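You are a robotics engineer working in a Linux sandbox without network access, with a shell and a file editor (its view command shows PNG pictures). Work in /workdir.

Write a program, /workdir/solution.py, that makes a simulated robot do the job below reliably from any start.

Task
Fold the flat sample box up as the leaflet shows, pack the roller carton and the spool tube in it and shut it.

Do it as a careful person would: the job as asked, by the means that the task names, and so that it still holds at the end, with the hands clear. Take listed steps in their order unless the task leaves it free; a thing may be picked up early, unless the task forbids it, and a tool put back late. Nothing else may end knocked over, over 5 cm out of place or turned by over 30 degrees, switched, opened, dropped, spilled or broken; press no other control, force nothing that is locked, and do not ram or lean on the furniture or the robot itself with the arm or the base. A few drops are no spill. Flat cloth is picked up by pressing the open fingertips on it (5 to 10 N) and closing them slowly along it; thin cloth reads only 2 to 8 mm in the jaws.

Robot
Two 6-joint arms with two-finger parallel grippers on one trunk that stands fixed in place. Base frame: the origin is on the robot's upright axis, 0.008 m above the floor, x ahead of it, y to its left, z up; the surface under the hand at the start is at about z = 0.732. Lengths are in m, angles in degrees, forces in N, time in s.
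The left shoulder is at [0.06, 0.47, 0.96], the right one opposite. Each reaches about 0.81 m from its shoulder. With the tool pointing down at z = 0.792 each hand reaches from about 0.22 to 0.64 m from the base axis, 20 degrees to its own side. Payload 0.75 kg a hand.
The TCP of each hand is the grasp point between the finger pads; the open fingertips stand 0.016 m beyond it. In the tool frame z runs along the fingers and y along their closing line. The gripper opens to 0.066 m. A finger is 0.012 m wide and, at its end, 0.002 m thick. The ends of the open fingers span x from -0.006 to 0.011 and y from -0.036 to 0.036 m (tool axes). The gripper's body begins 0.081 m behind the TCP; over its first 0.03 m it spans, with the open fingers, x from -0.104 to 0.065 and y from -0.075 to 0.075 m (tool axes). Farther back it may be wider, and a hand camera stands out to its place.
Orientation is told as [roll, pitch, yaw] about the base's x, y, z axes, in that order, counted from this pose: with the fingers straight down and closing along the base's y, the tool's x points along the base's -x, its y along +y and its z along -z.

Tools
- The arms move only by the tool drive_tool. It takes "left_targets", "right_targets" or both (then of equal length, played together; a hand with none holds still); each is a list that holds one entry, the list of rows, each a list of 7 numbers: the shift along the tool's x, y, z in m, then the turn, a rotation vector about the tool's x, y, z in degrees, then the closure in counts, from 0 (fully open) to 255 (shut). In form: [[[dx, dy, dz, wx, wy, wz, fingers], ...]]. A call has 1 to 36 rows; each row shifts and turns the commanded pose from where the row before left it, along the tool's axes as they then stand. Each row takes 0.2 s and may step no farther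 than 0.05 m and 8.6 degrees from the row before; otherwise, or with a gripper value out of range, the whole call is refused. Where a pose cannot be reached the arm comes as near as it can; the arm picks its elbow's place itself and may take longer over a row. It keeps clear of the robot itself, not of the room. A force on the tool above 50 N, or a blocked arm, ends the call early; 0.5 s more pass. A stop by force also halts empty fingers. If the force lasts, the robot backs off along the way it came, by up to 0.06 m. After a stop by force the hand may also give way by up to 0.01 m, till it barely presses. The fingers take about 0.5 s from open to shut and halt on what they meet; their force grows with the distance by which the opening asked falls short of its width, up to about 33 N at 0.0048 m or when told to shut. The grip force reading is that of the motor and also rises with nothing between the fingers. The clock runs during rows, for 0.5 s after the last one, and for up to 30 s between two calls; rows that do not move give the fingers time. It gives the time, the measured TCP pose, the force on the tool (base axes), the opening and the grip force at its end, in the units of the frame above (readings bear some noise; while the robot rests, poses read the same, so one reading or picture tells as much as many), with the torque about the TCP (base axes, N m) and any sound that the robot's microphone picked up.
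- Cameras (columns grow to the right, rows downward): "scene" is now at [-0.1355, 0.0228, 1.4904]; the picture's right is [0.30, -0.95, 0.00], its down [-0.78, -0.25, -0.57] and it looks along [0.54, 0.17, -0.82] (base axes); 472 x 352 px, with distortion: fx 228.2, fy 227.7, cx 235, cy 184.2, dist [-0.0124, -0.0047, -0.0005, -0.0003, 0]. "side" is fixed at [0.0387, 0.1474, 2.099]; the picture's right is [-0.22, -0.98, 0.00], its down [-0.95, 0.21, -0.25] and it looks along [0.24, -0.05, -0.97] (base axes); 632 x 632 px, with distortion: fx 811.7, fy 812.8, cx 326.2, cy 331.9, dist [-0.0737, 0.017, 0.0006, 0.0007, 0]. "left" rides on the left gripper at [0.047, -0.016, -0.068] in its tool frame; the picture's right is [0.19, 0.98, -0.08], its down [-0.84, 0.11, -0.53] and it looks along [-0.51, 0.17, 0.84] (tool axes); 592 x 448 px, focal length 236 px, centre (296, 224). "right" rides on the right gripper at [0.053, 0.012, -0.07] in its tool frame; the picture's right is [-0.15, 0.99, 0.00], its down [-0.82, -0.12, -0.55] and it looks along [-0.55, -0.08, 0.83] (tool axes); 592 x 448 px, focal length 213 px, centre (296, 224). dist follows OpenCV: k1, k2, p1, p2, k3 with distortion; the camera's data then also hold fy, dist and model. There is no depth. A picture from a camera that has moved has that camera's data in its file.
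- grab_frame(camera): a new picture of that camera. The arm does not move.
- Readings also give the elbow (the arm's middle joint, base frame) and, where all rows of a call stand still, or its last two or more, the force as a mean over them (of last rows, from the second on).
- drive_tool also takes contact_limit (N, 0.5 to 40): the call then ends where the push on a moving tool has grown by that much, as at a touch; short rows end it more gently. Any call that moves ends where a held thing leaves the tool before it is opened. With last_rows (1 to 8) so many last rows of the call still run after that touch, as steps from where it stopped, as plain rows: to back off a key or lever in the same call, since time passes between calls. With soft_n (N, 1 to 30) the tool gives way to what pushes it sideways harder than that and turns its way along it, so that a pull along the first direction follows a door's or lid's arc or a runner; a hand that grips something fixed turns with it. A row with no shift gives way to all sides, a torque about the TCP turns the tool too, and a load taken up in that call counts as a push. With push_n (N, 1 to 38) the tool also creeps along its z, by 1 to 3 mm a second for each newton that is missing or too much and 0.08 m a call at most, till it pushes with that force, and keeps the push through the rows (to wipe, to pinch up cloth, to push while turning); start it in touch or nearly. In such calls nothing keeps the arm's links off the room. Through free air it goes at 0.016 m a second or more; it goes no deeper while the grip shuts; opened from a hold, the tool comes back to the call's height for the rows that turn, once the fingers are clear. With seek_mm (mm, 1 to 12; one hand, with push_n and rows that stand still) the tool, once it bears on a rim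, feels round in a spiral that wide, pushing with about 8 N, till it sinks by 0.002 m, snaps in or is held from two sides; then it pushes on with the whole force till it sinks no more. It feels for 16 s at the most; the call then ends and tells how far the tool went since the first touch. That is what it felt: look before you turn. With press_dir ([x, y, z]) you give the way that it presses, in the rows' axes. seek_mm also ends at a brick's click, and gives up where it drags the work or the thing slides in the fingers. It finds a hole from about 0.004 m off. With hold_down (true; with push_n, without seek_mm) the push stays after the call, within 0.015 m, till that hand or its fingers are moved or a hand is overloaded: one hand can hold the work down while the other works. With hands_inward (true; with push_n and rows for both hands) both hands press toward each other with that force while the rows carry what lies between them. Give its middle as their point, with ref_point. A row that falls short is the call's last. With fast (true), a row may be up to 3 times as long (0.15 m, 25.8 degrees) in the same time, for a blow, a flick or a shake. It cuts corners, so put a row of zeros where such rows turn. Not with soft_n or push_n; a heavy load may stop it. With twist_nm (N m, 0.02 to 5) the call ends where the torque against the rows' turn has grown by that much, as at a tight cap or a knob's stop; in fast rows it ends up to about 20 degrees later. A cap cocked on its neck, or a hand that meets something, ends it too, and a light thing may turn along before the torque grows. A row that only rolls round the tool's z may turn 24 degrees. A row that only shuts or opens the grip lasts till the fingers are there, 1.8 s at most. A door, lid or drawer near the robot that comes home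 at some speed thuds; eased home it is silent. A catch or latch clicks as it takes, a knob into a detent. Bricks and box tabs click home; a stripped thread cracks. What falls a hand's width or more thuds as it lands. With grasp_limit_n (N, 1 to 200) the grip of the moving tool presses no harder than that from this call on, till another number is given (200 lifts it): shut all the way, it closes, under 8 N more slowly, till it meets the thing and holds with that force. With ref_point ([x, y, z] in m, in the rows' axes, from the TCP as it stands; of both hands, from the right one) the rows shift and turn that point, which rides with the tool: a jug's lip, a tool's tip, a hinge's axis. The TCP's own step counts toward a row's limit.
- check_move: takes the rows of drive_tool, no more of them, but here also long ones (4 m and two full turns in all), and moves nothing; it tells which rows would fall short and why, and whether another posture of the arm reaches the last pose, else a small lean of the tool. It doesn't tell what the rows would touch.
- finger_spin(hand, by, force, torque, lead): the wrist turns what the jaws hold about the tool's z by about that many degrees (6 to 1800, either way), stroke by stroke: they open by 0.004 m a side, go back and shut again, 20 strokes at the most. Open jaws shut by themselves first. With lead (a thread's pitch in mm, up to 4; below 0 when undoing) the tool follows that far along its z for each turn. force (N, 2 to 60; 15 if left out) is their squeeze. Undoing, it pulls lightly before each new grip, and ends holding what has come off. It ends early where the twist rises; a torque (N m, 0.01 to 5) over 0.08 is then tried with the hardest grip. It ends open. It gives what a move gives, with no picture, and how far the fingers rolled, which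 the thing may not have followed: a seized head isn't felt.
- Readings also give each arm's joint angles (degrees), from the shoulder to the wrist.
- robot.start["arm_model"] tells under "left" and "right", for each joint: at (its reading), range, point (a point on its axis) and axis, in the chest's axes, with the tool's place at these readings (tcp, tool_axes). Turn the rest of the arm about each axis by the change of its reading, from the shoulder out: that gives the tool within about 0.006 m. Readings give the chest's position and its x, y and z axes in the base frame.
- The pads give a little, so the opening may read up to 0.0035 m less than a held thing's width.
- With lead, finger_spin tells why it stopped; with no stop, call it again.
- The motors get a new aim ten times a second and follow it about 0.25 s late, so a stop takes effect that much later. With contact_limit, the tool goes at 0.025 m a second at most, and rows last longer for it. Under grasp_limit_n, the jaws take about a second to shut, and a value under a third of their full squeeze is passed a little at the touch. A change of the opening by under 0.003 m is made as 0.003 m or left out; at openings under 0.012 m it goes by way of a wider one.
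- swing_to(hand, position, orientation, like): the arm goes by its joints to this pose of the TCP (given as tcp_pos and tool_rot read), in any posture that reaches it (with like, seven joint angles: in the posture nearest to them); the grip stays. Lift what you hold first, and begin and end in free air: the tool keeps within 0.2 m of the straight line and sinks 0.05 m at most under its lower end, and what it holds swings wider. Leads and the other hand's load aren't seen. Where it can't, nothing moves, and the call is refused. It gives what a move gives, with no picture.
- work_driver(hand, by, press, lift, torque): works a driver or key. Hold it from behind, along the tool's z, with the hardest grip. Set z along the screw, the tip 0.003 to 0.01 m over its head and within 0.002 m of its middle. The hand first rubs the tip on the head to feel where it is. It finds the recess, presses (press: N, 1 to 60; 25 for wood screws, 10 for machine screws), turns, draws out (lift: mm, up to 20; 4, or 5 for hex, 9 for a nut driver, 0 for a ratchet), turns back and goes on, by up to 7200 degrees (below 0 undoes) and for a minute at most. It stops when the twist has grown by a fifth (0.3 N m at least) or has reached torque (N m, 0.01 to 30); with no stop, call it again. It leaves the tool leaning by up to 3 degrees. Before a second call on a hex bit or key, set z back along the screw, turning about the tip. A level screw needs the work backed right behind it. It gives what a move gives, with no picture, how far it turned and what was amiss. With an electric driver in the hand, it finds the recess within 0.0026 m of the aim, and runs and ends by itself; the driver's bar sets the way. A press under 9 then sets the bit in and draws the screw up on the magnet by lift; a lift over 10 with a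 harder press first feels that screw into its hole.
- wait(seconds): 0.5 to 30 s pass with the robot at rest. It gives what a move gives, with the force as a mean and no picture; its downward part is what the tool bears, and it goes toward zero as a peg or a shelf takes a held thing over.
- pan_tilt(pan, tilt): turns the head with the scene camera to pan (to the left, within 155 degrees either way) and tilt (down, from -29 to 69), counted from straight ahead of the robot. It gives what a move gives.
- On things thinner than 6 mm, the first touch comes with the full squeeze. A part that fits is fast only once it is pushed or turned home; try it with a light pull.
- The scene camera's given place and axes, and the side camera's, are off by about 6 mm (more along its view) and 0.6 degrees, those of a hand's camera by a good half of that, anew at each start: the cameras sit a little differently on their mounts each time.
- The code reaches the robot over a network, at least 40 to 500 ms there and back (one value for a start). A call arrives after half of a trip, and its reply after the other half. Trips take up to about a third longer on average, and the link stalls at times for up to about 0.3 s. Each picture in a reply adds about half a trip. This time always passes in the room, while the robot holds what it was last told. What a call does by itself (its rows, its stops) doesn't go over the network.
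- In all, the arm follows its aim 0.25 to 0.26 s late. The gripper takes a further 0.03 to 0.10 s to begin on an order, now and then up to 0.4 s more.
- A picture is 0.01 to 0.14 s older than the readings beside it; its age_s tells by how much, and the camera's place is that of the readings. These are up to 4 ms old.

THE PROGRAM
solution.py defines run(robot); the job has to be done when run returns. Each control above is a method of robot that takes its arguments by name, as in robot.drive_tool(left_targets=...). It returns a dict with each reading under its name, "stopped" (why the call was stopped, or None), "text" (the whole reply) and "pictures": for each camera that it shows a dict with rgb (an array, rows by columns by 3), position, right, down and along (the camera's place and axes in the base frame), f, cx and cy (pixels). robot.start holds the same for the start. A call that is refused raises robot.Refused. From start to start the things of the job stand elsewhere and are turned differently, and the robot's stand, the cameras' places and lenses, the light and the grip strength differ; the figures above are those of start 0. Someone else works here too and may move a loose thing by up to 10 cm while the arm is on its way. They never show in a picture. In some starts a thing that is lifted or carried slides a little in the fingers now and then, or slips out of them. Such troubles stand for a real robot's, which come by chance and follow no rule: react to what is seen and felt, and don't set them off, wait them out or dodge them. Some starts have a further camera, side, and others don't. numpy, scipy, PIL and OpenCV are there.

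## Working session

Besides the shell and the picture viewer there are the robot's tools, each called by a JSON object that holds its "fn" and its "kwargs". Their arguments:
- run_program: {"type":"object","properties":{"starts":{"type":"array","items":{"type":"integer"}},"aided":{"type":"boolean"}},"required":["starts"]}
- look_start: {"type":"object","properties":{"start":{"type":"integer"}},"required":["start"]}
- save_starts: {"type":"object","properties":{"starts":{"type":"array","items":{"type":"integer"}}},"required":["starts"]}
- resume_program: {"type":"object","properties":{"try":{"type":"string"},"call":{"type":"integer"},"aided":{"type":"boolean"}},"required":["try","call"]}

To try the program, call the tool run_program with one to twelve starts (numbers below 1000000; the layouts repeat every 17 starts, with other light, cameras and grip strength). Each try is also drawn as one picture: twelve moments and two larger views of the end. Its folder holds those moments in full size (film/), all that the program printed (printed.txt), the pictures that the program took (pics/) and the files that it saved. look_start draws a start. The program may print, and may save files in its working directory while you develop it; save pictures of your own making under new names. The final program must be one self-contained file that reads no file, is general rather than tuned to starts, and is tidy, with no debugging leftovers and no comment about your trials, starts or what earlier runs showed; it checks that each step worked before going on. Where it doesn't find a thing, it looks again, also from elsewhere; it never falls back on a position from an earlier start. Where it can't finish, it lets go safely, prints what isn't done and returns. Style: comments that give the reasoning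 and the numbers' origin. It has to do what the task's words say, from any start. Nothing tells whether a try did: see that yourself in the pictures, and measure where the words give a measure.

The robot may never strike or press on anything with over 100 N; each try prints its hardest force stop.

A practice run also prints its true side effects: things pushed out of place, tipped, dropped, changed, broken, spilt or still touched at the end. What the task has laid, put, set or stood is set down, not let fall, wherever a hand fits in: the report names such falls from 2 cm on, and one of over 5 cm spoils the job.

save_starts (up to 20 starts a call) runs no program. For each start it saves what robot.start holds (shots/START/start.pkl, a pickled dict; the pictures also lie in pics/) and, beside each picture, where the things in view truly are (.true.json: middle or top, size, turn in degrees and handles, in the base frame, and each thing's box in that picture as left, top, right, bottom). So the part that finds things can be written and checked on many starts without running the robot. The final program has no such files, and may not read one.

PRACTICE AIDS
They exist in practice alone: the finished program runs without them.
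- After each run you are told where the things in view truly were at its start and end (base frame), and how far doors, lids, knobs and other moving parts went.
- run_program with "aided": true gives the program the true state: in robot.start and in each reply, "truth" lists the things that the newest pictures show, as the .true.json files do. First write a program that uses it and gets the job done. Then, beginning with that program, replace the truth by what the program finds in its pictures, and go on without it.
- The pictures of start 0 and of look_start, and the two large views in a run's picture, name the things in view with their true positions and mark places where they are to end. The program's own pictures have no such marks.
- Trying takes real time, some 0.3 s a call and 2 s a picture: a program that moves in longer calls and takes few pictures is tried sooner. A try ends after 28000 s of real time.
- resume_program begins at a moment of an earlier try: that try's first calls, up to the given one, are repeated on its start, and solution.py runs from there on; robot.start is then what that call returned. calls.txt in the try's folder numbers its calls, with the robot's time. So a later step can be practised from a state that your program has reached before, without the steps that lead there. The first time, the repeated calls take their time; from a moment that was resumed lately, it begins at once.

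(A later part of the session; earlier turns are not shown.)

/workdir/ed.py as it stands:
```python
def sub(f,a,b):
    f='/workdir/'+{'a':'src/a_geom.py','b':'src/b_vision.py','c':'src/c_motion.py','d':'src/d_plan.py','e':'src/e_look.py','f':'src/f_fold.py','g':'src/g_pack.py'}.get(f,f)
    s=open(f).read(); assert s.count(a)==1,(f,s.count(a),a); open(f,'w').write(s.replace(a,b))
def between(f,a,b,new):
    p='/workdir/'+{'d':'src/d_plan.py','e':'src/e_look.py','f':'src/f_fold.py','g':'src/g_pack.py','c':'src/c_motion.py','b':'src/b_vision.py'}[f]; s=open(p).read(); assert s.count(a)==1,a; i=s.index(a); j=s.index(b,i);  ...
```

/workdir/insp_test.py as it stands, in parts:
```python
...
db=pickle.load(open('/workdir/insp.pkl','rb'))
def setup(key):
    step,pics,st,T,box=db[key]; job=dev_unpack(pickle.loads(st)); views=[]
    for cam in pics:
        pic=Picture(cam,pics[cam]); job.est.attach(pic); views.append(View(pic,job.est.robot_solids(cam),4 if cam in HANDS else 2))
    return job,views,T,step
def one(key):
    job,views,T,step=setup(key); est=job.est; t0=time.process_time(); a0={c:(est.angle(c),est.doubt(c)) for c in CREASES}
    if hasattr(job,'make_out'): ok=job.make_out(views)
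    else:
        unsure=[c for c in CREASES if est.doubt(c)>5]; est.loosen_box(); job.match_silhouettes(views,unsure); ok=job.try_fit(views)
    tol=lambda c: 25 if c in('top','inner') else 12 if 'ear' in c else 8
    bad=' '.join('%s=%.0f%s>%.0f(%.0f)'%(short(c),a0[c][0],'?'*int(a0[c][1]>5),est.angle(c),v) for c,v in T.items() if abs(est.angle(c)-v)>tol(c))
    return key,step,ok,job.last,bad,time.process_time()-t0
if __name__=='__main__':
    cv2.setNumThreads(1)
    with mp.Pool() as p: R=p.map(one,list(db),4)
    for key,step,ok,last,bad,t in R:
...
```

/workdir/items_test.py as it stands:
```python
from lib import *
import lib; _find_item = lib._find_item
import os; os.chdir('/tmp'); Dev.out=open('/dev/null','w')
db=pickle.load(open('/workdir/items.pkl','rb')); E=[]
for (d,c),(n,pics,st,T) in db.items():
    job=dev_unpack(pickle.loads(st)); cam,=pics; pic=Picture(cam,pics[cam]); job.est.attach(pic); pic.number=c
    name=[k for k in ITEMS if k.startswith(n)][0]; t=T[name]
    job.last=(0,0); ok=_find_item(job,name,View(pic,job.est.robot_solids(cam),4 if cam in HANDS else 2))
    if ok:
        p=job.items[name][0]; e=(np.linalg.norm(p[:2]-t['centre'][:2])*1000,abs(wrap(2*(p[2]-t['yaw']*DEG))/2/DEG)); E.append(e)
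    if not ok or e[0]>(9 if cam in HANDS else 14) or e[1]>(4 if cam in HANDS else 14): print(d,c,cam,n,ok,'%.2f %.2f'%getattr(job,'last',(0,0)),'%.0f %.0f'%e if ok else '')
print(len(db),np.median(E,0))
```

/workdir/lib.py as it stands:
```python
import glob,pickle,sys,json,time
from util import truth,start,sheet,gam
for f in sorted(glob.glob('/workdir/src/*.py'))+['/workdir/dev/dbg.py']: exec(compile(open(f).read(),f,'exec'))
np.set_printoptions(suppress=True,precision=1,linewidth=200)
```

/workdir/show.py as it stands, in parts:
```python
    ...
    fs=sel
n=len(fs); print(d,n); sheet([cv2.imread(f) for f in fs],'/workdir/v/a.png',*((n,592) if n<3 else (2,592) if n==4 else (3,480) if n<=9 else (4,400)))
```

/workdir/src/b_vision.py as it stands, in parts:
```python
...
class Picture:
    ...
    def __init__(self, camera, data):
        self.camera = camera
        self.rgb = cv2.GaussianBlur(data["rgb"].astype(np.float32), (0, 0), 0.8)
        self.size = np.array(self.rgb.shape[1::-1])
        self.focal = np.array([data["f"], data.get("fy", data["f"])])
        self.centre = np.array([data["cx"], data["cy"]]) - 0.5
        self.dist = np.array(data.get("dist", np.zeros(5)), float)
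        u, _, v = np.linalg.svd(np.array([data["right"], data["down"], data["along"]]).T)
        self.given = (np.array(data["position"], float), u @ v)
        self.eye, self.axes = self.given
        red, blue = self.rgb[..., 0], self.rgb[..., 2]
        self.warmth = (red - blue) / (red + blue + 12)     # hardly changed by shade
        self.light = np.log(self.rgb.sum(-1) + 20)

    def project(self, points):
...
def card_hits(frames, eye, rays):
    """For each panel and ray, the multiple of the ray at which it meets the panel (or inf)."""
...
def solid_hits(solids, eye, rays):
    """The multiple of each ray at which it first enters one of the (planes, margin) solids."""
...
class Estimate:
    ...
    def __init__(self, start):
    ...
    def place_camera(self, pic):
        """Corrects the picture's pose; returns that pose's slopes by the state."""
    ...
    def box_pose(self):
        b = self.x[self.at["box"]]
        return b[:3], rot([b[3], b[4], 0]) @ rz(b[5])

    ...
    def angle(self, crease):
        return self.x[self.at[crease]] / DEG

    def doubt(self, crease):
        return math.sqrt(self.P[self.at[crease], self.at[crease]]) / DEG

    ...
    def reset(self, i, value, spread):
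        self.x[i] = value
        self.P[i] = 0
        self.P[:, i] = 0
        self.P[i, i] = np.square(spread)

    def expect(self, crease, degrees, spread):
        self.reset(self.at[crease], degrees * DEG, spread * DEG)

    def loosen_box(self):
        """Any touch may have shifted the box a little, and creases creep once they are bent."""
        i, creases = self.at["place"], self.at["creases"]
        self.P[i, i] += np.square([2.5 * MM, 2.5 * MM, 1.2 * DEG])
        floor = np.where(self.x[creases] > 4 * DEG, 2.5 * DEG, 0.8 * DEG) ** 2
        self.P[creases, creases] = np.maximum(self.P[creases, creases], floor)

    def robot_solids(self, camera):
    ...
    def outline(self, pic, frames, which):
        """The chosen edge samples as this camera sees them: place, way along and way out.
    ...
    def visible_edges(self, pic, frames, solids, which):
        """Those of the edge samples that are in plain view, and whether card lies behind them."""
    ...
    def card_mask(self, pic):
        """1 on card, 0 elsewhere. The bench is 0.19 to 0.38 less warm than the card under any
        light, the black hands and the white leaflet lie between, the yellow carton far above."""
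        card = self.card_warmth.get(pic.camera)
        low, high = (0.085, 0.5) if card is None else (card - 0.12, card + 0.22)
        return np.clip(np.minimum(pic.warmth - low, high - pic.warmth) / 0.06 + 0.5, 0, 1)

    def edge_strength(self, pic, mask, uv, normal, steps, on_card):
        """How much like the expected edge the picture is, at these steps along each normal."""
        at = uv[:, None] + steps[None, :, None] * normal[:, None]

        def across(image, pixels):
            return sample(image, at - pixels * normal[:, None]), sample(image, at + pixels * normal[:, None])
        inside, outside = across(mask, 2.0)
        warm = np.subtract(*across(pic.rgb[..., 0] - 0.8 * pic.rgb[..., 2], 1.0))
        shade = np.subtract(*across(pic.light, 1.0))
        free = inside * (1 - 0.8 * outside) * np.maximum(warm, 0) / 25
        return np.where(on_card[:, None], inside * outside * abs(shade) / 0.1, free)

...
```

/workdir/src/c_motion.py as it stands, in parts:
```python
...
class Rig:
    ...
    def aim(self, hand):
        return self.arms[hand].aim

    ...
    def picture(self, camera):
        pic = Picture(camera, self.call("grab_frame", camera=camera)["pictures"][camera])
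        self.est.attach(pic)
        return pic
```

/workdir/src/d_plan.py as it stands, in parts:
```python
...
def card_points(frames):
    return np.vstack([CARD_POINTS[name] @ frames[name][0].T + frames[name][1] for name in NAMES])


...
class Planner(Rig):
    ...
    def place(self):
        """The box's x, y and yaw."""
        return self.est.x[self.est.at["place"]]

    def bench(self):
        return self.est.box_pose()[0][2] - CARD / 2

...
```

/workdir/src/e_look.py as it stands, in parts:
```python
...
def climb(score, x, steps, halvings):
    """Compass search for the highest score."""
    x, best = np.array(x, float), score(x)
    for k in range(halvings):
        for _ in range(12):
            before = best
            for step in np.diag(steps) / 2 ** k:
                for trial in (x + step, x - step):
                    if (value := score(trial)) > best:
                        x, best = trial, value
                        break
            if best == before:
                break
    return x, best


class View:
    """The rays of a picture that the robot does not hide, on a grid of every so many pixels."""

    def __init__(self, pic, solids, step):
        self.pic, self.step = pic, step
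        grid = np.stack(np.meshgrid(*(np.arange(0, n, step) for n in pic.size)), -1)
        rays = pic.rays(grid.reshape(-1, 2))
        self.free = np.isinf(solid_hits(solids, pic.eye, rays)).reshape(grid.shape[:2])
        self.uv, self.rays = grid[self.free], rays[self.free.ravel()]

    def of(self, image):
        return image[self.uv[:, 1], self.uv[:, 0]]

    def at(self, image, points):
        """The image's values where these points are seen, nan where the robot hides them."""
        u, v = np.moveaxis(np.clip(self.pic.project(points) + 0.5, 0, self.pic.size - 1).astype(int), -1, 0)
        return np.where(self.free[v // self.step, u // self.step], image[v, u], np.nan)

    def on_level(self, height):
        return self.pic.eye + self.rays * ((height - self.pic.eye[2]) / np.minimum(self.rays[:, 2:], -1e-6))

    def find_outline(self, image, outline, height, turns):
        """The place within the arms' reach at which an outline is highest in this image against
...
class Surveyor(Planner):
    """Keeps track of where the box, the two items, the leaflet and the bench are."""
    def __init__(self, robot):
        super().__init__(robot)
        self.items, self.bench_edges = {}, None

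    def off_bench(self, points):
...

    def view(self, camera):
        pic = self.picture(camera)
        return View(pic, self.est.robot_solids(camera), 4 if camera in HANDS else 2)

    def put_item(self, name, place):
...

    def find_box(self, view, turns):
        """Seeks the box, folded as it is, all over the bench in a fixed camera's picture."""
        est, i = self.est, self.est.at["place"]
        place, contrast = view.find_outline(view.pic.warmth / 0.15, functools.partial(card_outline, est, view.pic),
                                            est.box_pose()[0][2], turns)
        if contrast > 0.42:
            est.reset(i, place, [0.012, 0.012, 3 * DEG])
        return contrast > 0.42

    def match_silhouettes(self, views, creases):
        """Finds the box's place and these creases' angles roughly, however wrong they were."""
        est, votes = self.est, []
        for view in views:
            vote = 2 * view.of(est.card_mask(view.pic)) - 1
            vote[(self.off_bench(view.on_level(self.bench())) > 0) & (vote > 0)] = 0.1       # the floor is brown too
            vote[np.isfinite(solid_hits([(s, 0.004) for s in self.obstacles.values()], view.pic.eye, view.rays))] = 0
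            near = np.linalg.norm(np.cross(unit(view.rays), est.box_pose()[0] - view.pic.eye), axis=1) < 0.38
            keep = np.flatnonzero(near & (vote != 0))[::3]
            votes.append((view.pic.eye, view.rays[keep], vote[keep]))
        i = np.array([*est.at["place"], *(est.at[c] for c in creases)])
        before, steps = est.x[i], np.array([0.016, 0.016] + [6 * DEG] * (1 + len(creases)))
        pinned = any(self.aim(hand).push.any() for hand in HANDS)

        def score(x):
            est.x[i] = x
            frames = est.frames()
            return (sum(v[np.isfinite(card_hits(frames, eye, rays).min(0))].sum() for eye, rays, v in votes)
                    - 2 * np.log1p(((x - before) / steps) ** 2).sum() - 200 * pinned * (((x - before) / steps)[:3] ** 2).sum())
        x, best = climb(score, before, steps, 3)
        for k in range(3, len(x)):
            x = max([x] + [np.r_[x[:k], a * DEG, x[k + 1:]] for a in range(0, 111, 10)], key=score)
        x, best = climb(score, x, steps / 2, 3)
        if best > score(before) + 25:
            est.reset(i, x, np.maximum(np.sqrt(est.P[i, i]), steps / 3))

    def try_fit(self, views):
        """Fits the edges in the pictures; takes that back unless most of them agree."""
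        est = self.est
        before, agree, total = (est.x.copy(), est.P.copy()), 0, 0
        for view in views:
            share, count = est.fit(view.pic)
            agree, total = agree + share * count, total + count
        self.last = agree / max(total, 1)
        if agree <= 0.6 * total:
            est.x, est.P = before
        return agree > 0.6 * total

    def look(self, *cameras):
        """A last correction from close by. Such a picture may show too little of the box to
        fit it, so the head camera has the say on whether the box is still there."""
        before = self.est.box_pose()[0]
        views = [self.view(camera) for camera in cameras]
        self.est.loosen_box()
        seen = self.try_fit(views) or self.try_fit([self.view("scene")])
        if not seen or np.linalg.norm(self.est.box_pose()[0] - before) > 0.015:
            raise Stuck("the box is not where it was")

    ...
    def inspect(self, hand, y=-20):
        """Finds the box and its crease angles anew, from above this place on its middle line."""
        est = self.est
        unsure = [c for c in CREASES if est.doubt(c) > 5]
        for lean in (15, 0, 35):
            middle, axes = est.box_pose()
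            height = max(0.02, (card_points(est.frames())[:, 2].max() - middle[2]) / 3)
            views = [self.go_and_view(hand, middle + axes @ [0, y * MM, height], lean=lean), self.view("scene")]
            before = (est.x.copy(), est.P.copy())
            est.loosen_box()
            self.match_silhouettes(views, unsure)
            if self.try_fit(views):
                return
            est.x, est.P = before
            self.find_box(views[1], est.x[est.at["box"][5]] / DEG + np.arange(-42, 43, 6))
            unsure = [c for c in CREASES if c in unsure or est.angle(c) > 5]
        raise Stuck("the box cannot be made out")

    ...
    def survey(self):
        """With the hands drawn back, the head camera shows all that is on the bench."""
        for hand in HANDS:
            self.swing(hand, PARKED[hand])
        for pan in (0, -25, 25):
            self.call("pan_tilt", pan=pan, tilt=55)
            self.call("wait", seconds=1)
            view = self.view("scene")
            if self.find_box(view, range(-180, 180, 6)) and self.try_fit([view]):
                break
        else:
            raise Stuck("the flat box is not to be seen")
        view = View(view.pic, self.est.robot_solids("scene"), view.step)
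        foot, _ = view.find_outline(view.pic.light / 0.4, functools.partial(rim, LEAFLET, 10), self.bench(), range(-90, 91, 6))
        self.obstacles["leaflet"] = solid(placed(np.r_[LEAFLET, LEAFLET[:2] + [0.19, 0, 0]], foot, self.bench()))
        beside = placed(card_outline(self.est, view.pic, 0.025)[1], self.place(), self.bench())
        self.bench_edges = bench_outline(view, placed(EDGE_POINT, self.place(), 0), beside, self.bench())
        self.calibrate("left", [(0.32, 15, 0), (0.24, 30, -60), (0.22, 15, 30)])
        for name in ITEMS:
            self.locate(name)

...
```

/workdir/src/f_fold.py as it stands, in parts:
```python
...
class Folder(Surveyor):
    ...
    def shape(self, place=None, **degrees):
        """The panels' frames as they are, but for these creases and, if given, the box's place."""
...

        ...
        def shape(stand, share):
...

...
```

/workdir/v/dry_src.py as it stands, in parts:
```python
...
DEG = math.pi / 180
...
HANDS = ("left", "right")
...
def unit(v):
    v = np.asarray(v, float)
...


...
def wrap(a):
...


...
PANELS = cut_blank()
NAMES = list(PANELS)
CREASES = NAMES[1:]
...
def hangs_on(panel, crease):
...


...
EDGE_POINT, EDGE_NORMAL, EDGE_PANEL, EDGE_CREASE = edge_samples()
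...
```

```bash
cd /workdir && python3 - <<'E'
from ed import *
sub('b','''        self.light = np.log(self.rgb.sum(-1) + 20)
''','''        self.brown = (red - 0.8 * blue) / 25               # linear, so that blur does not shift an edge
        self.light = np.log(self.rgb.sum(-1) + 20)
''')
sub('b','''        warm = np.subtract(*across(pic.rgb[..., 0] - 0.8 * pic.rgb[..., 2], 1.0))
''','''        warm = np.subtract(*across(pic.brown, 1.0))
''')
sub('b','np.maximum(warm, 0) / 25','np.maximum(warm, 0)')
between('e','    def match_silhouettes(','    def try_fit(','''    def area_votes(self, view):
        """Rays that pass near the box, and for each, +1 if it meets card and -1 if not."""
        vote = 2 * view.of(view.card) - 1
        vote[(self.off_bench(view.on_level(self.bench())) > 0) & (vote > 0)] = 0.1       # the floor is brown too
        vote[np.isfinite(solid_hits([(s, 0.004) for s in self.obstacles.values()], view.pic.eye, view.rays))] = 0
        near = np.linalg.norm(np.cross(unit(view.rays), self.est.box_pose()[0] - view.pic.eye), axis=1) < 0.38
        keep = np.flatnonzero(near & (vote != 0))[::3]
        return view.pic.eye, view.rays[keep], vote[keep]

    def edge_votes(self, view, frames):
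        """By panel, how many more of its edge samples lie on an edge in the picture than do not."""
        est, pic = self.est, view.pic
        which, on_card = est.visible_edges(pic, frames, [], np.arange(0, len(EDGE_PANEL), 2))
        p, _, across = est.outline(pic, frames, which)
        uv = pic.project(p)
        strength = est.edge_strength(pic, view.card, uv, unit(pic.project(p + 1e-4 * across) - uv + 1e-9),
                                     np.array([-0.4, 0, 0.4]) * view.step, on_card).max(1)
        # Card before card often shows no edge, and shadows on it show false ones.
        vote = np.where(strength > 0.35, 1, -1) * np.where(on_card, 0.35, 1) * np.isfinite(view.at(view.card, p))
        return np.bincount(EDGE_PANEL[which], vote, len(NAMES))

    def search(self, views, creases, by_edges):
        """Tries all angles for these creases, however wrong they were, and gives the changes
        that are clearly better. Edges are of use only once the box's place has been fitted."""
        est, areas = self.est, [self.area_votes(view) for view in views]
        i = np.array([*est.at["place"], *(est.at[c] for c in creases)])
        before, scale = est.x[i], np.array([0.016, 0.016] + [6 * DEG] * (1 + len(creases)))

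        def score(x):
            if (abs(x[3:] - 60 * DEG) > np.maximum(abs(before[3:] - 60 * DEG), 70 * DEG)).any():
                return -np.inf
            est.x[i] = x
            frames = est.frames()
            return (sum(v[np.isfinite(card_hits(frames, eye, rays).min(0))].sum() for eye, rays, v in areas)
                    + sum(self.edge_votes(view, frames).sum() for view in views if by_edges)
                    - 2 * np.log1p(((x - before) / scale) ** 2).sum())
        steps = dict(zip(creases, np.diag(scale)[3:]))
        # Along a chain, one crease may make up for the next.
        ways = [way for c in creases for way in [steps[c]] + [
            steps[c] - steps[d] for d in creases if PANELS[d][0] == c and PANELS[d][2] @ PANELS[c][2] > 0]]
        pinned = by_edges or any(self.aim(hand).push.any() for hand in HANDS)
        shifts = [] if pinned else list(np.diag(scale)[:3])
        x = before
        for _ in range(2):
            for way in ways:
                x = max((x + k * way for k in np.arange(-15, 16, 1 if by_edges else 1.5)), key=score)
            x, best = climb(score, x, np.reshape(shifts + ways, (-1, len(x))) / (1 + by_edges), 3)
            if best < score(before) + 25:
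                return []
        return [(k, value, max(math.sqrt(est.P[k, k]), size / 3))
                for k, value, size in zip(i, x, scale) if abs(value - est.x[k]) > size / 5]

    def make_out(self, views):
        """Fits the box; then seeks anew the panels whose edges disagree, and fits once more."""
        est = self.est
        est.loosen_box()
        for change in self.search(views, [c for c in CREASES if est.doubt(c) > 5], False):
            est.reset(*change)
        before = (est.x.copy(), est.P.copy())
        fits = self.try_fit(views)
        votes = dict(zip(NAMES, sum(self.edge_votes(view, est.frames()) for view in views)))
        wrong = [c for c in CREASES if any(votes[panel] < -3 and hangs_on(panel, c) for panel in NAMES)]
        if changes := self.search(views, wrong, fits):
            est.x, est.P = before
            for change in changes:
                est.reset(*change)
            return self.try_fit(views)
        return fits

''')
sub('e','''    """Compass search for the highest score."""
    x, best = np.array(x, float), score(x)
''','''    """Compass search for the highest score, along the axes or along the rows of a matrix."""
    x, best = np.array(x, float), score(x)
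    steps = np.diag(steps) if np.ndim(steps) == 1 else steps
''')
sub('e','for step in np.diag(steps) / 2 ** k:','for step in steps / 2 ** k:')
sub('e','''    def __init__(self, pic, solids, step):
        self.pic, self.step = pic, step
        grid = np.stack(np.meshgrid(*(np.arange(0, n, step) for n in pic.size)), -1)
        rays = pic.rays(grid.reshape(-1, 2))
        self.free = np.isinf(solid_hits(solids, pic.eye, rays)).reshape(grid.shape[:2])
''','''    def __init__(self, pic, est):
        self.pic, self.step, self.card = pic, 4 if pic.camera in HANDS else 2, est.card_mask(pic)
        grid = np.stack(np.meshgrid(*(np.arange(0, n, self.step) for n in pic.size)), -1)
        rays = pic.rays(grid.reshape(-1, 2))
        self.free = np.isinf(solid_hits(est.robot_solids(pic.camera), pic.eye, rays)).reshape(grid.shape[:2])
''')
sub('e','''        pic = self.picture(camera)
        return View(pic, self.est.robot_solids(camera), 4 if camera in HANDS else 2)
''','''        return View(self.picture(camera), self.est)
''')
sub('e','View(view.pic, self.est.robot_solids("scene"), view.step)','View(view.pic, self.est)')
sub('e','''        unsure = [c for c in CREASES if est.doubt(c) > 5]
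        for lean''','''        for lean''')
sub('e','''            est.loosen_box()
            self.match_silhouettes(views, unsure)
            if self.try_fit(views):
                return''','''            if self.make_out(views):
                return''')
sub('e','''            unsure = [c for c in CREASES if c in unsure or est.angle(c) > 5]
''','')
for f in ('insp_test.py','items_test.py'): sub(f,'View(pic,job.est.robot_solids(cam),4 if cam in HANDS else 2)','View(pic,job.est)')
sub('insp_test.py',"    with mp.Pool() as p: R=p.map(one,list(db),4)","""    keys=list(db)
    if '-s' in sys.argv:
        S='033.14:286,437,443,460 042.0:314,398 042.2:330,340 042.3:330,339,406 042.5:272,343,410,464 042.7:290,364,376,388,417,483,496,520 042.9:439,442,445,467 043.2:150,160,163,166 043.3:341,344,347,363,383,406 043.5:272,278 043.7:414,417,420 043.9:406,409,412,428,448,467'
        keys=[(s[:3]+'_start'+s[4:s.index(':')],int(c)) for s in S.split() for c in s.split(':')[1].split(',')]
    with mp.Pool() as p: R=p.map(one,keys,2)""")
E
export OMP_NUM_THREADS=1 OPENBLAS_NUM_THREADS=1; time python3 insp_test.py -s
```

```text
033.14 437 s12  0.79 flap=87?>68(87)
033.14 443 s12  0.82 flap=68?>63(87) wing-=84?>76(88)
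033.14 460 s12  0.80 lid=90?>84(93) wing-=75>77(88)
042.0 314 s7  0.84 top=53?>37(1) front=50?>21(33)
042.0 398 s7  0.79 inner=53?>-9(22) top=53?>39(-1) side+=89>85(74)
042.2 330 s7  0.91 fe+=76?>61(77)
042.2 340 s7  0.85 fe+=61>60(76)
042.3 330 s8  0.70 flap=15?>18(9) back=44?>52(40)
042.3 406 s8 FAIL 0.59 
042.5 343 s6  0.80 top=20?>25(-0)
042.5 410 s6  0.65 inner=20?>14(64) front=48?>31(6)
042.5 464 s7  0.87 inner=53?>13(64) top=53?>53(1)
042.7 290 s7  0.68 top=53?>46(78) inner=53?>51(101) side-=72>71(89) fe+=78>78(90)
042.7 364 s8 FAIL 0.47 flap=8?>74(23) top=88?>21(88) inner=99?>14(91)
042.7 376 s8  0.83 flap=15?>-1(42)
042.7 388 s8  0.82 flap=2?>-7(46)
042.7 417 s8 FAIL 0.55 front=90?>48(89) flap=-5>-5(46)
042.7 483 s8  0.65 top=72?>13(88) front=91?>61(89) flap=-7>-7(47)
042.7 496 s8  0.80 flap=-4?>-11(48) side-=44>63(89) top=75?>63(88)
042.7 520 s8  0.82 flap=-9?>-12(48) side-=44>45(89) top=60>55(88) inner=113>118(91)
042.9 439 s9 FAIL 0.47 flap=60?>-0(58) back=43>43(31)
042.9 442 s9  0.69 flap=60?>43(58)
042.9 445 s9  0.82 back=43>39(31) lid=13>8(19)
042.9 467 s10  0.72 front=74?>77(90) fe+=87?>74(90)
043.2 160 s3 FAIL 0.59 side+=76?>37(75) side-=88?>59(2)
043.3 341 s9  0.71 back=37>2(19) flap=60?>15(60) lid=21>52(26)
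043.3 344 s9 FAIL 0.46 back=37>37(19) flap=60?>21(60)
043.3 347 s9 FAIL 0.46 back=37>37(19) flap=60?>-9(60)
043.3 363 s10  0.79 wing-=78>78(58)
043.3 383 s12  0.73 wing-=78>78(58)
043.3 406 s12  0.90 wing-=78?>68(56)
043.5 272 s7  0.86 side+=92>89(75)
043.5 278 s7  0.88 fe-=76?>61(77) fe+=75?>61(76)
043.7 414 s9  0.72 back=40>-4(18) flap=60?>17(57) lid=17>50(16)
043.7 417 s9 FAIL 0.44 back=40>40(18) flap=60?>-9(57)
043.7 420 s9 FAIL 0.46 back=40>31(18) flap=60?>-9(57)
043.9 406 s9 FAIL 0.60 back=40>-0(18) flap=60?>15(58) lid=16>47(15)
043.9 409 s9 FAIL 0.37 back=40>40(18) flap=60?>-0(58)
043.9 412 s9 FAIL 0.46 back=40>33(18) flap=60?>-9(58)
043.9 428 s10  0.85 wing-=87>86(59) back=36>32(18)
043.9 448 s12  0.84 back=31>30(18)
043.9 467 s12 FAIL 0.60 wing+=87>87(40) flap=64>45(57) wing-=87>87(31)
48 bad 41 fail 13 time 1.4 max 4.9
real	0m41.263s
user	1m16.241s
sys	0m1.333s
```

```bash
cd /workdir && cat > insp_show.py <<'E'
from insp_test import *
def wire(job,view,T):
    est=job.est; pic=view.pic
    im=np.clip(255*(pic.rgb[...,::-1]/255)**.75,0,255).astype(np.uint8).copy()
    P=pic.project(card_points(est.frames())); P=np.clip(P,0,pic.size); c=(P.min(0)+P.max(0))/2; k=min(*(np.array([400,300])/(np.ptp(P,axis=0)*1.15+10)))
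    im=cv2.warpAffine(im,np.array([[k,0,200-k*c[0]],[0,k,150-k*c[1]]]),(400,300),flags=cv2.INTER_CUBIC)
    for fr,col in((job.shape(**T),(0,255,0)),(est.frames(),(0,0,255))):
        w,oc=est.visible_edges(pic,fr,[],np.arange(col[1]>0,len(EDGE_PANEL),2))
        for q in (pic.project(est.outline(pic,fr,w)[0])-c)*k+[200,150]: cv2.circle(im,tuple(np.round(q*4).astype(int)),2,col,-1,cv2.LINE_AA,2)
    return im[::-1,::-1] if pic.camera in HANDS else im
cols=[]
for s in sys.argv[1:]:
    key=(s[:3]+'_start'+s[4:s.index(':')],int(s.split(':')[1])); job,views,T,_=setup(key); job.make_out(views)
    for v in views: job.est.place_camera(v.pic)
    cols.append(np.vstack([wire(job,v,T) for v in views]))
    for nm,fr in(('est',job.est.frames()),('true',job.shape(**T))):
        print(s,nm,[(round(a[2][np.isfinite(card_hits(fr,*a[:2]).min(0))].sum()),round(job.edge_votes(v,fr).sum())) for v in views for a in [job.area_votes(v)]])
cv2.imwrite('/workdir/v/a.png',np.hstack(cols))
E
python3 insp_show.py 042.7:388 043.7:414 043.9:428 042.7:290
```

```text
042.7:388 est [(1359, 177), (234, 360)]
042.7:388 true [(1355, 196), (237, 386)]
043.7:414 est [(844, 112), (175, 233)]
043.7:414 true [(872, 189), (180, 268)]
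043.9:428 est [(847, 262), (311, 253)]
043.9:428 true [(757, 99), (265, 40)]
042.7:290 est [(902, 107), (219, 222)]
042.7:290 true [(923, 207), (215, 242)]
```

View /workdir/v/a.png

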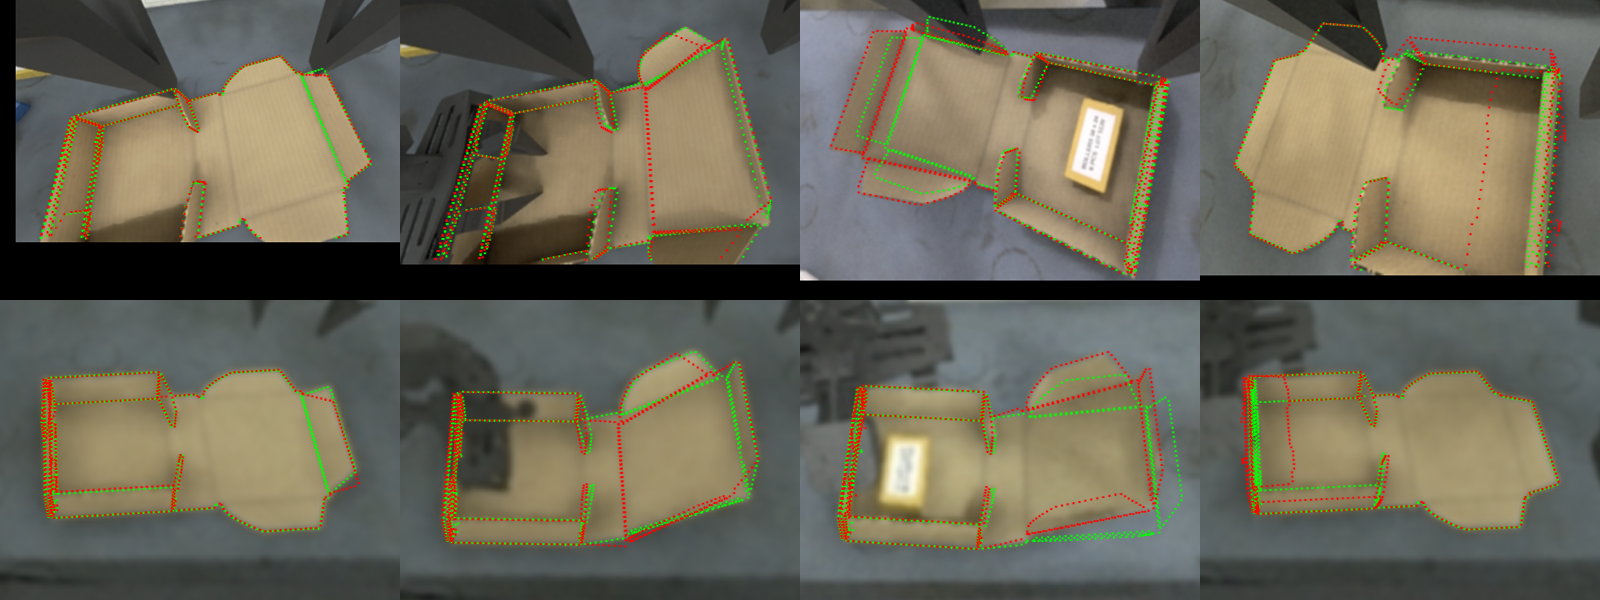

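```bash
cd /workdir && python3 - <<'E'
from ed import *
between('e','    def edge_votes(','    def try_fit(','''    def edge_votes(self, view, frames):
        """By panel, how many of its edge samples lie on an edge in the picture, and how many do not."""
        est, pic = self.est, view.pic
        est.place_camera(pic)
        which, on_card = est.visible_edges(pic, frames, [], np.arange(len(EDGE_PANEL)))
        p, _, across = est.outline(pic, frames, which)
        uv = pic.project(p)
        found = est.edge_strength(pic, view.card, uv, unit(pic.project(p + 1e-4 * across) - uv + 1e-9),
                                  np.array([-0.4, 0, 0.4]) * view.step, on_card).max(1) > 0.35
        # Card before card often shows no edge, and shadows on it show false ones. A crease has
        # samples from both of its panels.
        weight = np.where(on_card, 0.35, 1) / (1 + (EDGE_CREASE[which] >= 0)) * np.isfinite(view.at(view.card, p))
        return np.array([np.bincount(EDGE_PANEL[which], weight * (found == kind), len(NAMES)) for kind in (1, 0)])

    def area_score(self, areas):
        frames = self.est.frames()
        return sum(vote[np.isfinite(card_hits(frames, eye, rays).min(0))].sum() for eye, rays, vote in areas)

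    def match_silhouettes(self, areas, creases):
        """Finds the box's place and these creases' angles roughly, however wrong they were."""
        est = self.est
        i = np.array([*est.at["place"], *(est.at[c] for c in creases)])
        before, steps = est.x[i], np.array([0.016, 0.016] + [6 * DEG] * (1 + len(creases)))

        def score(x):
            est.x[i] = x
            return self.area_score(areas) - 2 * np.log1p(((x - before) / steps) ** 2).sum()
        x, _ = climb(score, before, steps, 2)
        for k in range(3, len(x)):
            x = max([x] + [np.r_[x[:k], a * DEG, x[k + 1:]] for a in range(0, 111, 10)], key=score)
        est.reset(i, climb(score, x, steps / 2, 2)[0], np.maximum(np.sqrt(est.P[i, i]), steps / 3))

    def make_out(self, views):
        """Fits the box. An edge fit finds only what is near, so where edges disagree it is begun
        again from other angles; such a fit is kept only if it is clearly better."""
        est, areas = self.est, [self.area_votes(view) for view in views]
        est.loosen_box()
        x0, P0, creases, fits = est.x.copy(), est.P.copy(), est.at["creases"], []
        unsure = [c for c in CREASES if est.doubt(c) > 5]

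        def fit():
            agree = self.try_fit(views, 0)
            found, missed = sum(self.edge_votes(view, est.frames()) for view in views)
            surprise = np.log1p((est.x - x0)[creases] ** 2 / (P0[creases, creases] + (3 * DEG) ** 2)).sum()
            wrong = [NAMES[k] for k in np.flatnonzero(missed > 5 + 0.25 * found)]
            fits.append((self.area_score(areas) + (0.5 * found - missed).sum() - 4 * surprise - 8 * bool(fits),
                         est.x, est.P, agree, [c for c in CREASES if any(hangs_on(panel, c) for panel in wrong)]))
            est.x, est.P = x0.copy(), P0.copy()
            return max(fits, key=lambda f: f[0])[1:]
        x, P, agree, wrong = fit()
        if agree < 0.8:
            self.match_silhouettes(areas, unsure)
            x, P, agree, wrong = fit()
        for crease, turn in itertools.product(CREASES, (-15, 15, -40, 40)):
            if crease in wrong and -20 < x[est.at[crease]] / DEG + turn < 125:
                est.x[est.at["place"]] = x[est.at["place"]]
                for c in {*wrong, *unsure}:
                    est.expect(c, (x0 if c != crease and hangs_on(c, crease) else x)[est.at[c]] / DEG + turn * (c == crease), 8)
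                x, P, agree, wrong = fit()
        est.x, est.P = x, P
        self.last = agree
        return agree > 0.6

''')
between('e','    def try_fit(','    def look(','''    def try_fit(self, views, least=0.6):
        """Fits the edges in the pictures and gives the share of them that agree. If that is too
        small, it takes the fit back and gives 0."""
        est = self.est
        before = (est.x.copy(), est.P.copy())
        shares, counts = np.array([est.fit(view.pic) for view in views]).T
        agree = shares @ counts / max(counts.sum(), 1)
        if agree < least:
            est.x, est.P = before
        return agree * (agree >= least)

''')
sub('insp_show.py','round(job.edge_votes(v,fr).sum())','*job.edge_votes(v,fr).sum(1).round().astype(int).tolist()')
E
export OMP_NUM_THREADS=1 OPENBLAS_NUM_THREADS=1; time python3 insp_test.py -s
```

```text
033.14 443 s12  0.76 flap=68?>70(87) wing-=84?>78(88)
033.14 460 s12  0.76 wing-=75>78(88)
042.2 330 s7  0.92 fe+=76?>56(77) fe-=76?>104(79)
042.2 340 s7  0.85 fe+=61>60(76)
042.3 330 s8  0.68 back=44?>51(40)
042.5 272 s6  0.84 side-=74>118(77)
042.5 410 s6  0.74 inner=20?>25(64) top=20?>42(0)
042.5 464 s7  0.86 front=50?>-20(4) top=53?>40(1)
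042.7 290 s7  0.76 inner=53?>54(101) front=50?>80(90)
042.7 364 s8  0.93 flap=8?>13(23) top=88?>28(88)
042.7 376 s8  0.82 flap=15?>-0(42)
042.7 388 s8  0.82 flap=2?>-7(46)
042.7 417 s8  0.78 front=90?>80(89) be-=75?>60(75) flap=-5>-4(46)
042.7 483 s8  0.78 flap=-7>-6(47)
042.7 496 s8  0.82 flap=-4?>-11(48) top=75?>61(88)
042.7 520 s8  0.81 flap=-9?>-12(48) side-=44>60(89) top=60>56(88) inner=113>118(91)
042.9 467 s10  0.85 wing-=59?>68(58)
043.2 166 s3  0.87 side-=88?>11(2)
043.3 363 s10  0.82 wing-=78>78(58)
043.3 406 s12 FAIL 0.60 lid=42?>65(54) wing-=78?>75(56) wing+=65?>67(56)
043.5 278 s7  0.88 fe-=76?>62(77) fe+=75?>57(76) side-=74?>64(76)
043.7 414 s9 FAIL 0.50 top=89>34(82) flap=60?>86(57) lid=17>29(16)
043.9 406 s9 FAIL 0.47 front=90>36(90) top=86>42(81) fe-=83>72(90) back=40>28(18) lid=16>26(15)
043.9 428 s10  0.88 wing-=87>74(59)
043.9 467 s12  0.74 wing+=87>87(40) flap=64>66(57) lid=62>62(98) top=87>108(81) front=89>60(90) back=92>88(56) wing-=87>87(31)
48 bad 25 fail 3 time 4.0 max 19.2
real	1m44.498s
user	3m20.602s
sys	0m1.574s
```

```bash
cd /workdir && cat > t27.py <<'E'
from insp_test import *
_tf=Surveyor.try_fit
def tf(self,views,least=.6):
    e=self.est; a=[round(e.angle(c)) for c in CS]; p=self.place()*[1000,1000,57.3]; r=_tf(self,views,least)
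    f,m=sum(self.edge_votes(v,e.frames()) for v in views)
    print(p,a,'>',self.place()*[1000,1000,57.3],[round(e.angle(c)) for c in CS],'%.2f'%r,round(self.area_score([self.area_votes(v) for v in views])),round(f.sum()),round(m.sum())); return r
Surveyor.try_fit=tf
s=sys.argv[1]; CS=sys.argv[2].split(',')
key=(s[:3]+'_start'+s[4:s.index(':')],int(s.split(':')[1])); job,views,T,_=setup(key); print(db[key][4]['centre'],db[key][4]['yaw']-180,[T.get(c) for c in CS]); job.make_out(views)
E
python3 t27.py 043.7:414 back,lid,flap | head -32
```

```text
[0.382, 0.001, 0.737] -1.0 [17.8, 15.7, 56.6]
[383.7  -2.   -0.6] [40, 17, 60] > [382.7  -1.4  -0.7] [38, 18, 72] 0.36 690 401 378
[379.7 -50.   -6.6] [40, 17, 60] > [381.6 -46.3  -4.9] [39, 17, 57] 0.29 953 403 542
[381.6 -46.3  -4.9] [39, 17, 57] > [382.2 -43.9  -3.9] [37, 19, 56] 0.34 963 438 477
[382.2 -43.9  -3.9] [37, 19, 56] > [383.2 -43.7  -2.6] [31, 25, 53] 0.35 958 433 495
[382.2 -43.9  -3.9] [37, 19, 56] > [382.8 -43.7  -2.6] [32, 25, 52] 0.39 968 473 437
[382.8 -43.7  -2.6] [32, 25, 52] > [383.3 -43.2  -1.6] [28, 29, 51] 0.39 968 462 440
[383.3 -43.2  -1.6] [28, 29, 51] > [383.  -42.7  -0.9] [25, 33, 51] 0.41 980 448 401
[383.  -42.7  -0.9] [25, 33, 51] > [382.9 -42.7  -0.8] [23, 34, 50] 0.39 972 444 443
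[383.  -42.7  -0.9] [25, 33, 51] > [382.8 -42.3  -0.8] [23, 34, 50] 0.41 978 443 376
[382.8 -42.3  -0.8] [23, 34, 50] > [382.8 -41.6  -0.9] [22, 35, 51] 0.41 984 456 443
[382.8 -42.3  -0.8] [23, 34, 50] > [382.9 -42.3  -0.9] [22, 35, 51] 0.41 974 446 424
[382.8 -42.3  -0.8] [23, 34, 50] > [382.6 -40.5  -0.8] [21, 35, 52] 0.43 980 447 370
[382.6 -40.5  -0.8] [21, 35, 52] > [382.9 -40.2  -0.9] [19, 37, 52] 0.44 975 458 423
[382.6 -40.5  -0.8] [6, 17, 60] > [382.8 -39.8  -1. ] [4, 17, 60] 0.16 688 259 597
[382.6 -40.5  -0.8] [36, 17, 60] > [382.7 -41.7  -0.8] [34, 21, 56] 0.43 956 420 406
[382.6 -40.5  -0.8] [-19, 17, 60] > [382.7 -42.   -0.4] [-10, 24, 60] 0.17 672 242 651
[382.6 -40.5  -0.8] [61, 17, 60] > [382.9 -40.3  -0.3] [63, 15, 60] 0.20 454 213 367
[382.6 -40.5  -0.8] [21, 20, 60] > [382.8 -38.8  -1. ] [27, 27, 58] 0.45 976 437 399
[382.6 -40.5  -0.8] [21, 50, 60] > [383.  -43.5   0.4] [23, 52, 65] 0.22 742 303 437
[382.6 -40.5  -0.8] [21, -5, 60] > [382.9 -40.6  -0.8] [23, -8, 60] 0.15 676 274 583
[382.6 -40.5  -0.8] [21, 75, 60] > [382.9 -41.1  -0.3] [26, 72, 58] 0.16 554 212 407
[382.6 -40.5  -0.8] [21, 35, 37] > [382.8 -40.1  -0.9] [20, 36, 43] 0.37 979 462 432
[382.6 -40.5  -0.8] [21, 35, 67] > [382.9 -39.2  -0.9] [20, 35, 59] 0.46 988 449 376
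[382.9 -39.2  -0.9] [20, 35, 19] > [382.7 -39.7  -0.8] [24, 34, 30] 0.32 973 407 394
[382.9 -39.2  -0.9] [20, 35, 99] > [382.7 -39.1  -1.1] [23, 32, 93] 0.44 989 444 359
[382.7 -39.1  -1.1] [23, 32, 93] > [382.4 -38.5  -1.1] [24, 30, 88] 0.43 975 421 384
[382.7 -39.1  -1.1] [23, 32, 93] > [382.6 -39.8  -1.2] [24, 30, 88] 0.42 980 433 371
[382.7 -39.1  -1.1] [23, 32, 93] > [382.6 -38.1  -1.2] [24, 30, 88] 0.40 961 389 401
[382.7 -39.1  -1.1] [23, 32, 93] > [382.6 -38.3  -1.2] [24, 30, 88] 0.44 987 449 360
[382.7 -39.1  -1.1] [23, 32, 93] > [382.6 -37.4  -1.1] [24, 29, 88] 0.44 989 453 361
[382.6 -37.4  -1.1] [24, 29, 88] > [382.7 -35.9  -1.2] [24, 29, 86] 0.46 995 439 365
```

```bash
cd /workdir && python3 - <<'E'
from ed import *
between('e','''        def fit():
            agree = self.try_fit(views, 0)''','    def try_fit(','''        def fit(handicap=0):
            agree = self.try_fit(views, 0)
            found, missed = np.stack([self.edge_votes(view, est.frames()) for view in views], 1)
            surprise = np.log1p((est.x - x0)[creases] ** 2 / (P0[creases, creases] + (3 * DEG) ** 2)).sum()
            wrong = [NAMES[k] for k in np.flatnonzero((missed > 4 + 0.25 * found).any(0))]
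            fits.append((self.area_score(areas) + (0.5 * found - missed).sum() - 5 * surprise - handicap,
                         est.x, est.P, agree, [c for c in CREASES if any(hangs_on(panel, c) for panel in wrong)]))
            est.x, est.P = x0.copy(), P0.copy()
            return max(fits, key=lambda f: f[0])[1:]
        x, P, agree, wrong = fit()
        if agree < 0.75:
            self.match_silhouettes(areas, unsure)
            x, P, agree, wrong = fit(10)
        for crease, turn in itertools.product(CREASES, (-15, 15, -40, 40)):
            base = x if agree > 0.6 else x0
            if crease in wrong and crease not in self.locked and -20 < base[est.at[crease]] / DEG + turn < 115:
                est.x[est.at["place"]], est.x[creases] = base[est.at["place"]], base[creases]
                for c in wrong:
                    if hangs_on(c, crease):
                        est.expect(c, base[est.at[c]] / DEG + turn if c == crease else x0[est.at[c]] / DEG, 8)
                x, P, agree, wrong = fit(10)
        est.x, est.P = x, P
        self.last = agree
        return agree > 0.6

''')
sub('e','self.items, self.bench_edges = {}, None','self.items, self.bench_edges, self.locked = {}, None, ()')
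sub('insp_test.py',"views=[]\n","views=[]\n    job.locked=('front','top','inner','side+','side-','front ear+','front ear-') if step>7 else ()\n    for c in job.locked: job.est.expect(c,89.5,2)\n")
E
export OMP_NUM_THREADS=1 OPENBLAS_NUM_THREADS=1; time python3 insp_test.py -s
```

```text
033.14 286 s7  0.82 front=90?>101(90)
033.14 437 s12  0.73 lid=90?>84(93)
033.14 443 s12  0.80 flap=68?>67(87) wing-=84?>78(88)
033.14 460 s12  0.75 wing-=75>78(88)
042.2 330 s7  0.91 fe+=76?>61(77)
042.2 340 s7  0.85 fe+=61>60(76)
042.3 330 s8  0.70 back=44?>51(40)
042.5 272 s6  0.84 side-=74>63(77)
042.5 343 s6  0.83 side-=74>62(77)
042.5 410 s6  0.79 inner=20?>23(64) top=20?>47(0) side-=75>65(77)
042.5 464 s7  0.90 fe-=75>90(76) front=50?>-21(4) top=53?>39(1)
042.7 290 s7  0.86 inner=53?>75(101) front=50?>99(90)
042.7 364 s8  0.84 flap=8?>11(23)
042.7 376 s8  0.82 flap=15?>0(42)
042.7 388 s8  0.79 flap=2?>-10(46)
042.7 417 s8  0.88 flap=-5>9(46)
042.7 483 s8  0.84 flap=-7>8(47)
042.7 496 s8  0.79 flap=-4?>-11(48)
042.7 520 s8  0.79 flap=-9?>-12(48)
043.3 344 s9 FAIL 0.50 back=37>32(19) flap=60?>48(60)
043.3 363 s10  0.87 wing-=78>79(58)
043.3 406 s12  0.91 wing-=78?>68(56)
043.5 278 s7  0.88 fe-=76?>61(77) fe+=75?>61(76)
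043.7 417 s9 FAIL 0.46 back=40>41(18) lid=17>-5(16)
043.7 420 s9 FAIL 0.38 
043.9 409 s9 FAIL 0.36 back=40>38(18) flap=60?>17(58)
043.9 428 s10  0.86 back=36>30(18)
043.9 448 s12  0.77 back=31>29(18)
043.9 467 s12 FAIL 0.54 wing+=87>87(40) lid=62>61(98) back=92>89(56) wing-=87>88(31)
48 bad 28 fail 5 time 3.7 max 9.0
real	1m36.120s
user	3m3.788s
sys	0m1.391s
```

```bash
cd /workdir && python3 t27.py 043.7:417 back,lid,flap | head -9; python3 insp_show.py 043.7:417 043.7:420 043.9:409 043.3:344 >/dev/null
```

```text
[0.382, 0.001, 0.737] -1.0 [17.8, 15.7, 56.6]
[380.   -6.  -10.6] [40, 17, 60] > [380.6  -6.7  -6.5] [37, 16, 62] 0.33 731 441 357
[380.  -46.    1.4] [40, 17, 58] > [382.2 -46.5  -0.2] [39, 19, 51] 0.30 881 451 573
[380.   -6.  -10.6] [25, 17, 60] > [384.8  -6.4  -9.2] [34, 2, 58] 0.35 821 453 340
[380.   -6.  -10.6] [55, 17, 60] > [381.   -7.7  -8.9] [56, 16, 62] 0.27 406 275 356
[380.   -6.  -10.6] [0, 17, 60] > [378.9  -6.5 -10.6] [2, 25, 62] 0.21 725 295 516
[380.   -6.  -10.6] [80, 17, 60] > [393.6  -8.9 -10.4] [80, 16, 61] 0.15 250 144 243
[380.   -6.  -10.6] [40, 2, 60] > [386.2  -6.   -8.5] [41, -5, 56] 0.46 846 499 305
[380.   -6.  -10.6] [40, 32, 60] > [382.5  -5.2  -8.2] [40, 34, 60] 0.29 421 301 331
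```

View /workdir/v/a.png

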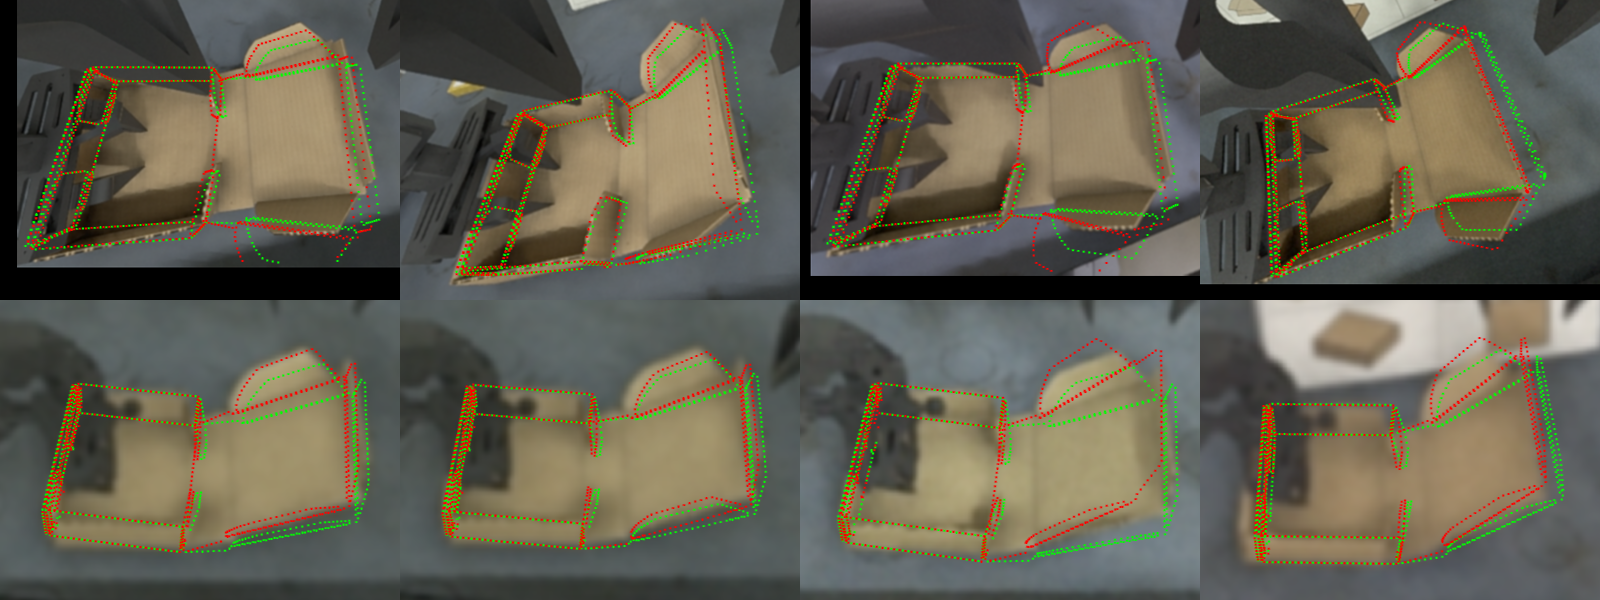

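```bash
cd /workdir && python3 - <<'E'
from ed import *
sub('e','''            self.find_box(views[1], est.x[est.at["box"][5]] / DEG + np.arange(-42, 43, 6))
''','''            if not any(self.aim(h).push.any() for h in HANDS):
                self.find_box(views[1], self.place()[2] / DEG + np.arange(-42, 43, 6), 0.03)
''')
between('e','    def find_box(','    def area_votes(','''    def find_box(self, view, turns, beyond=0.0):
        """Seeks the box, folded as it is, all over the bench in a fixed camera's picture. This
        is rough, so it counts only if it finds the box beyond that distance from where it was."""
        place, contrast = view.find_outline(view.pic.warmth / 0.15, functools.partial(card_outline, self.est, view.pic),
                                            self.est.box_pose()[0][2], turns)
        found = contrast > 0.42 and np.linalg.norm(wrap(place - self.place()) * [1, 1, 0.12]) > beyond
        if found:
            self.est.reset(self.est.at["place"], place, [0.012, 0.012, 3 * DEG])
        return found

''')
E
export OMP_NUM_THREADS=1 OPENBLAS_NUM_THREADS=1; time python3 insp_test.py | grep -v "^042.7\|fe[+-]=[0-9?>]*([0-9]*)$"
```

```text
032.15 270 s7  0.84 front=90?>102(90)
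032.15 416 s12  0.81 wing-=87>78(88) back=92>81(90)
033.14 286 s7  0.82 front=90?>101(90)
033.14 437 s12  0.73 lid=90?>84(93)
033.14 443 s12  0.80 flap=68?>67(87) wing-=84?>78(88)
033.14 460 s12  0.75 wing-=75>78(88)
042.3 287 s7  0.88 front=90?>99(90)
042.3 330 s8  0.70 back=44?>51(40)
042.5 216 s5  0.81 side-=77>123(77)
042.5 272 s6  0.84 side-=74>63(77)
042.5 278 s6  0.88 side-=73?>124(77)
042.5 343 s6  0.83 side-=74>62(77)
042.5 358 s6  0.71 side-=73>63(77)
042.5 410 s6  0.79 inner=20?>23(64) top=20?>47(0) side-=75>65(77)
042.5 440 s7  0.87 side-=74>123(76)
042.5 464 s7  0.90 fe-=75>90(76) front=50?>-21(4) top=53?>39(1)
042.9 389 s8  0.92 be+=85>71(85)
043.3 344 s9 FAIL 0.50 back=37>32(19) flap=60?>48(60)
043.3 363 s10  0.87 wing-=78>79(58)
043.3 378 s11  0.85 wing-=78>78(58)
043.3 406 s12  0.91 wing-=78?>68(56)
043.5 312 s7  0.87 front=90?>98(90)
043.7 70 s2  0.89 side-=21?>13(3)
043.7 169 s3  0.85 side-=73>59(74)
043.7 249 s5  0.89 side-=74>63(74)
043.7 270 s6  0.86 side-=74>61(74)
043.7 417 s9 FAIL 0.46 back=40>41(18) lid=17>-5(16)
043.7 420 s9 FAIL 0.38 
043.9 409 s9 FAIL 0.36 back=40>38(18) flap=60?>17(58)
043.9 428 s10  0.86 back=36>30(18)
043.9 443 s11  0.83 wing-=86>85(59) back=32>30(18)
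043.9 448 s12  0.77 back=31>29(18)
043.9 467 s12 FAIL 0.54 wing+=87>87(40) lid=62>61(98) back=92>89(56) wing-=87>88(31)
401 bad 74 fail 5 time 1.7 max 9.3
real	6m32.263s
user	12m45.974s
sys	0m7.876s
```

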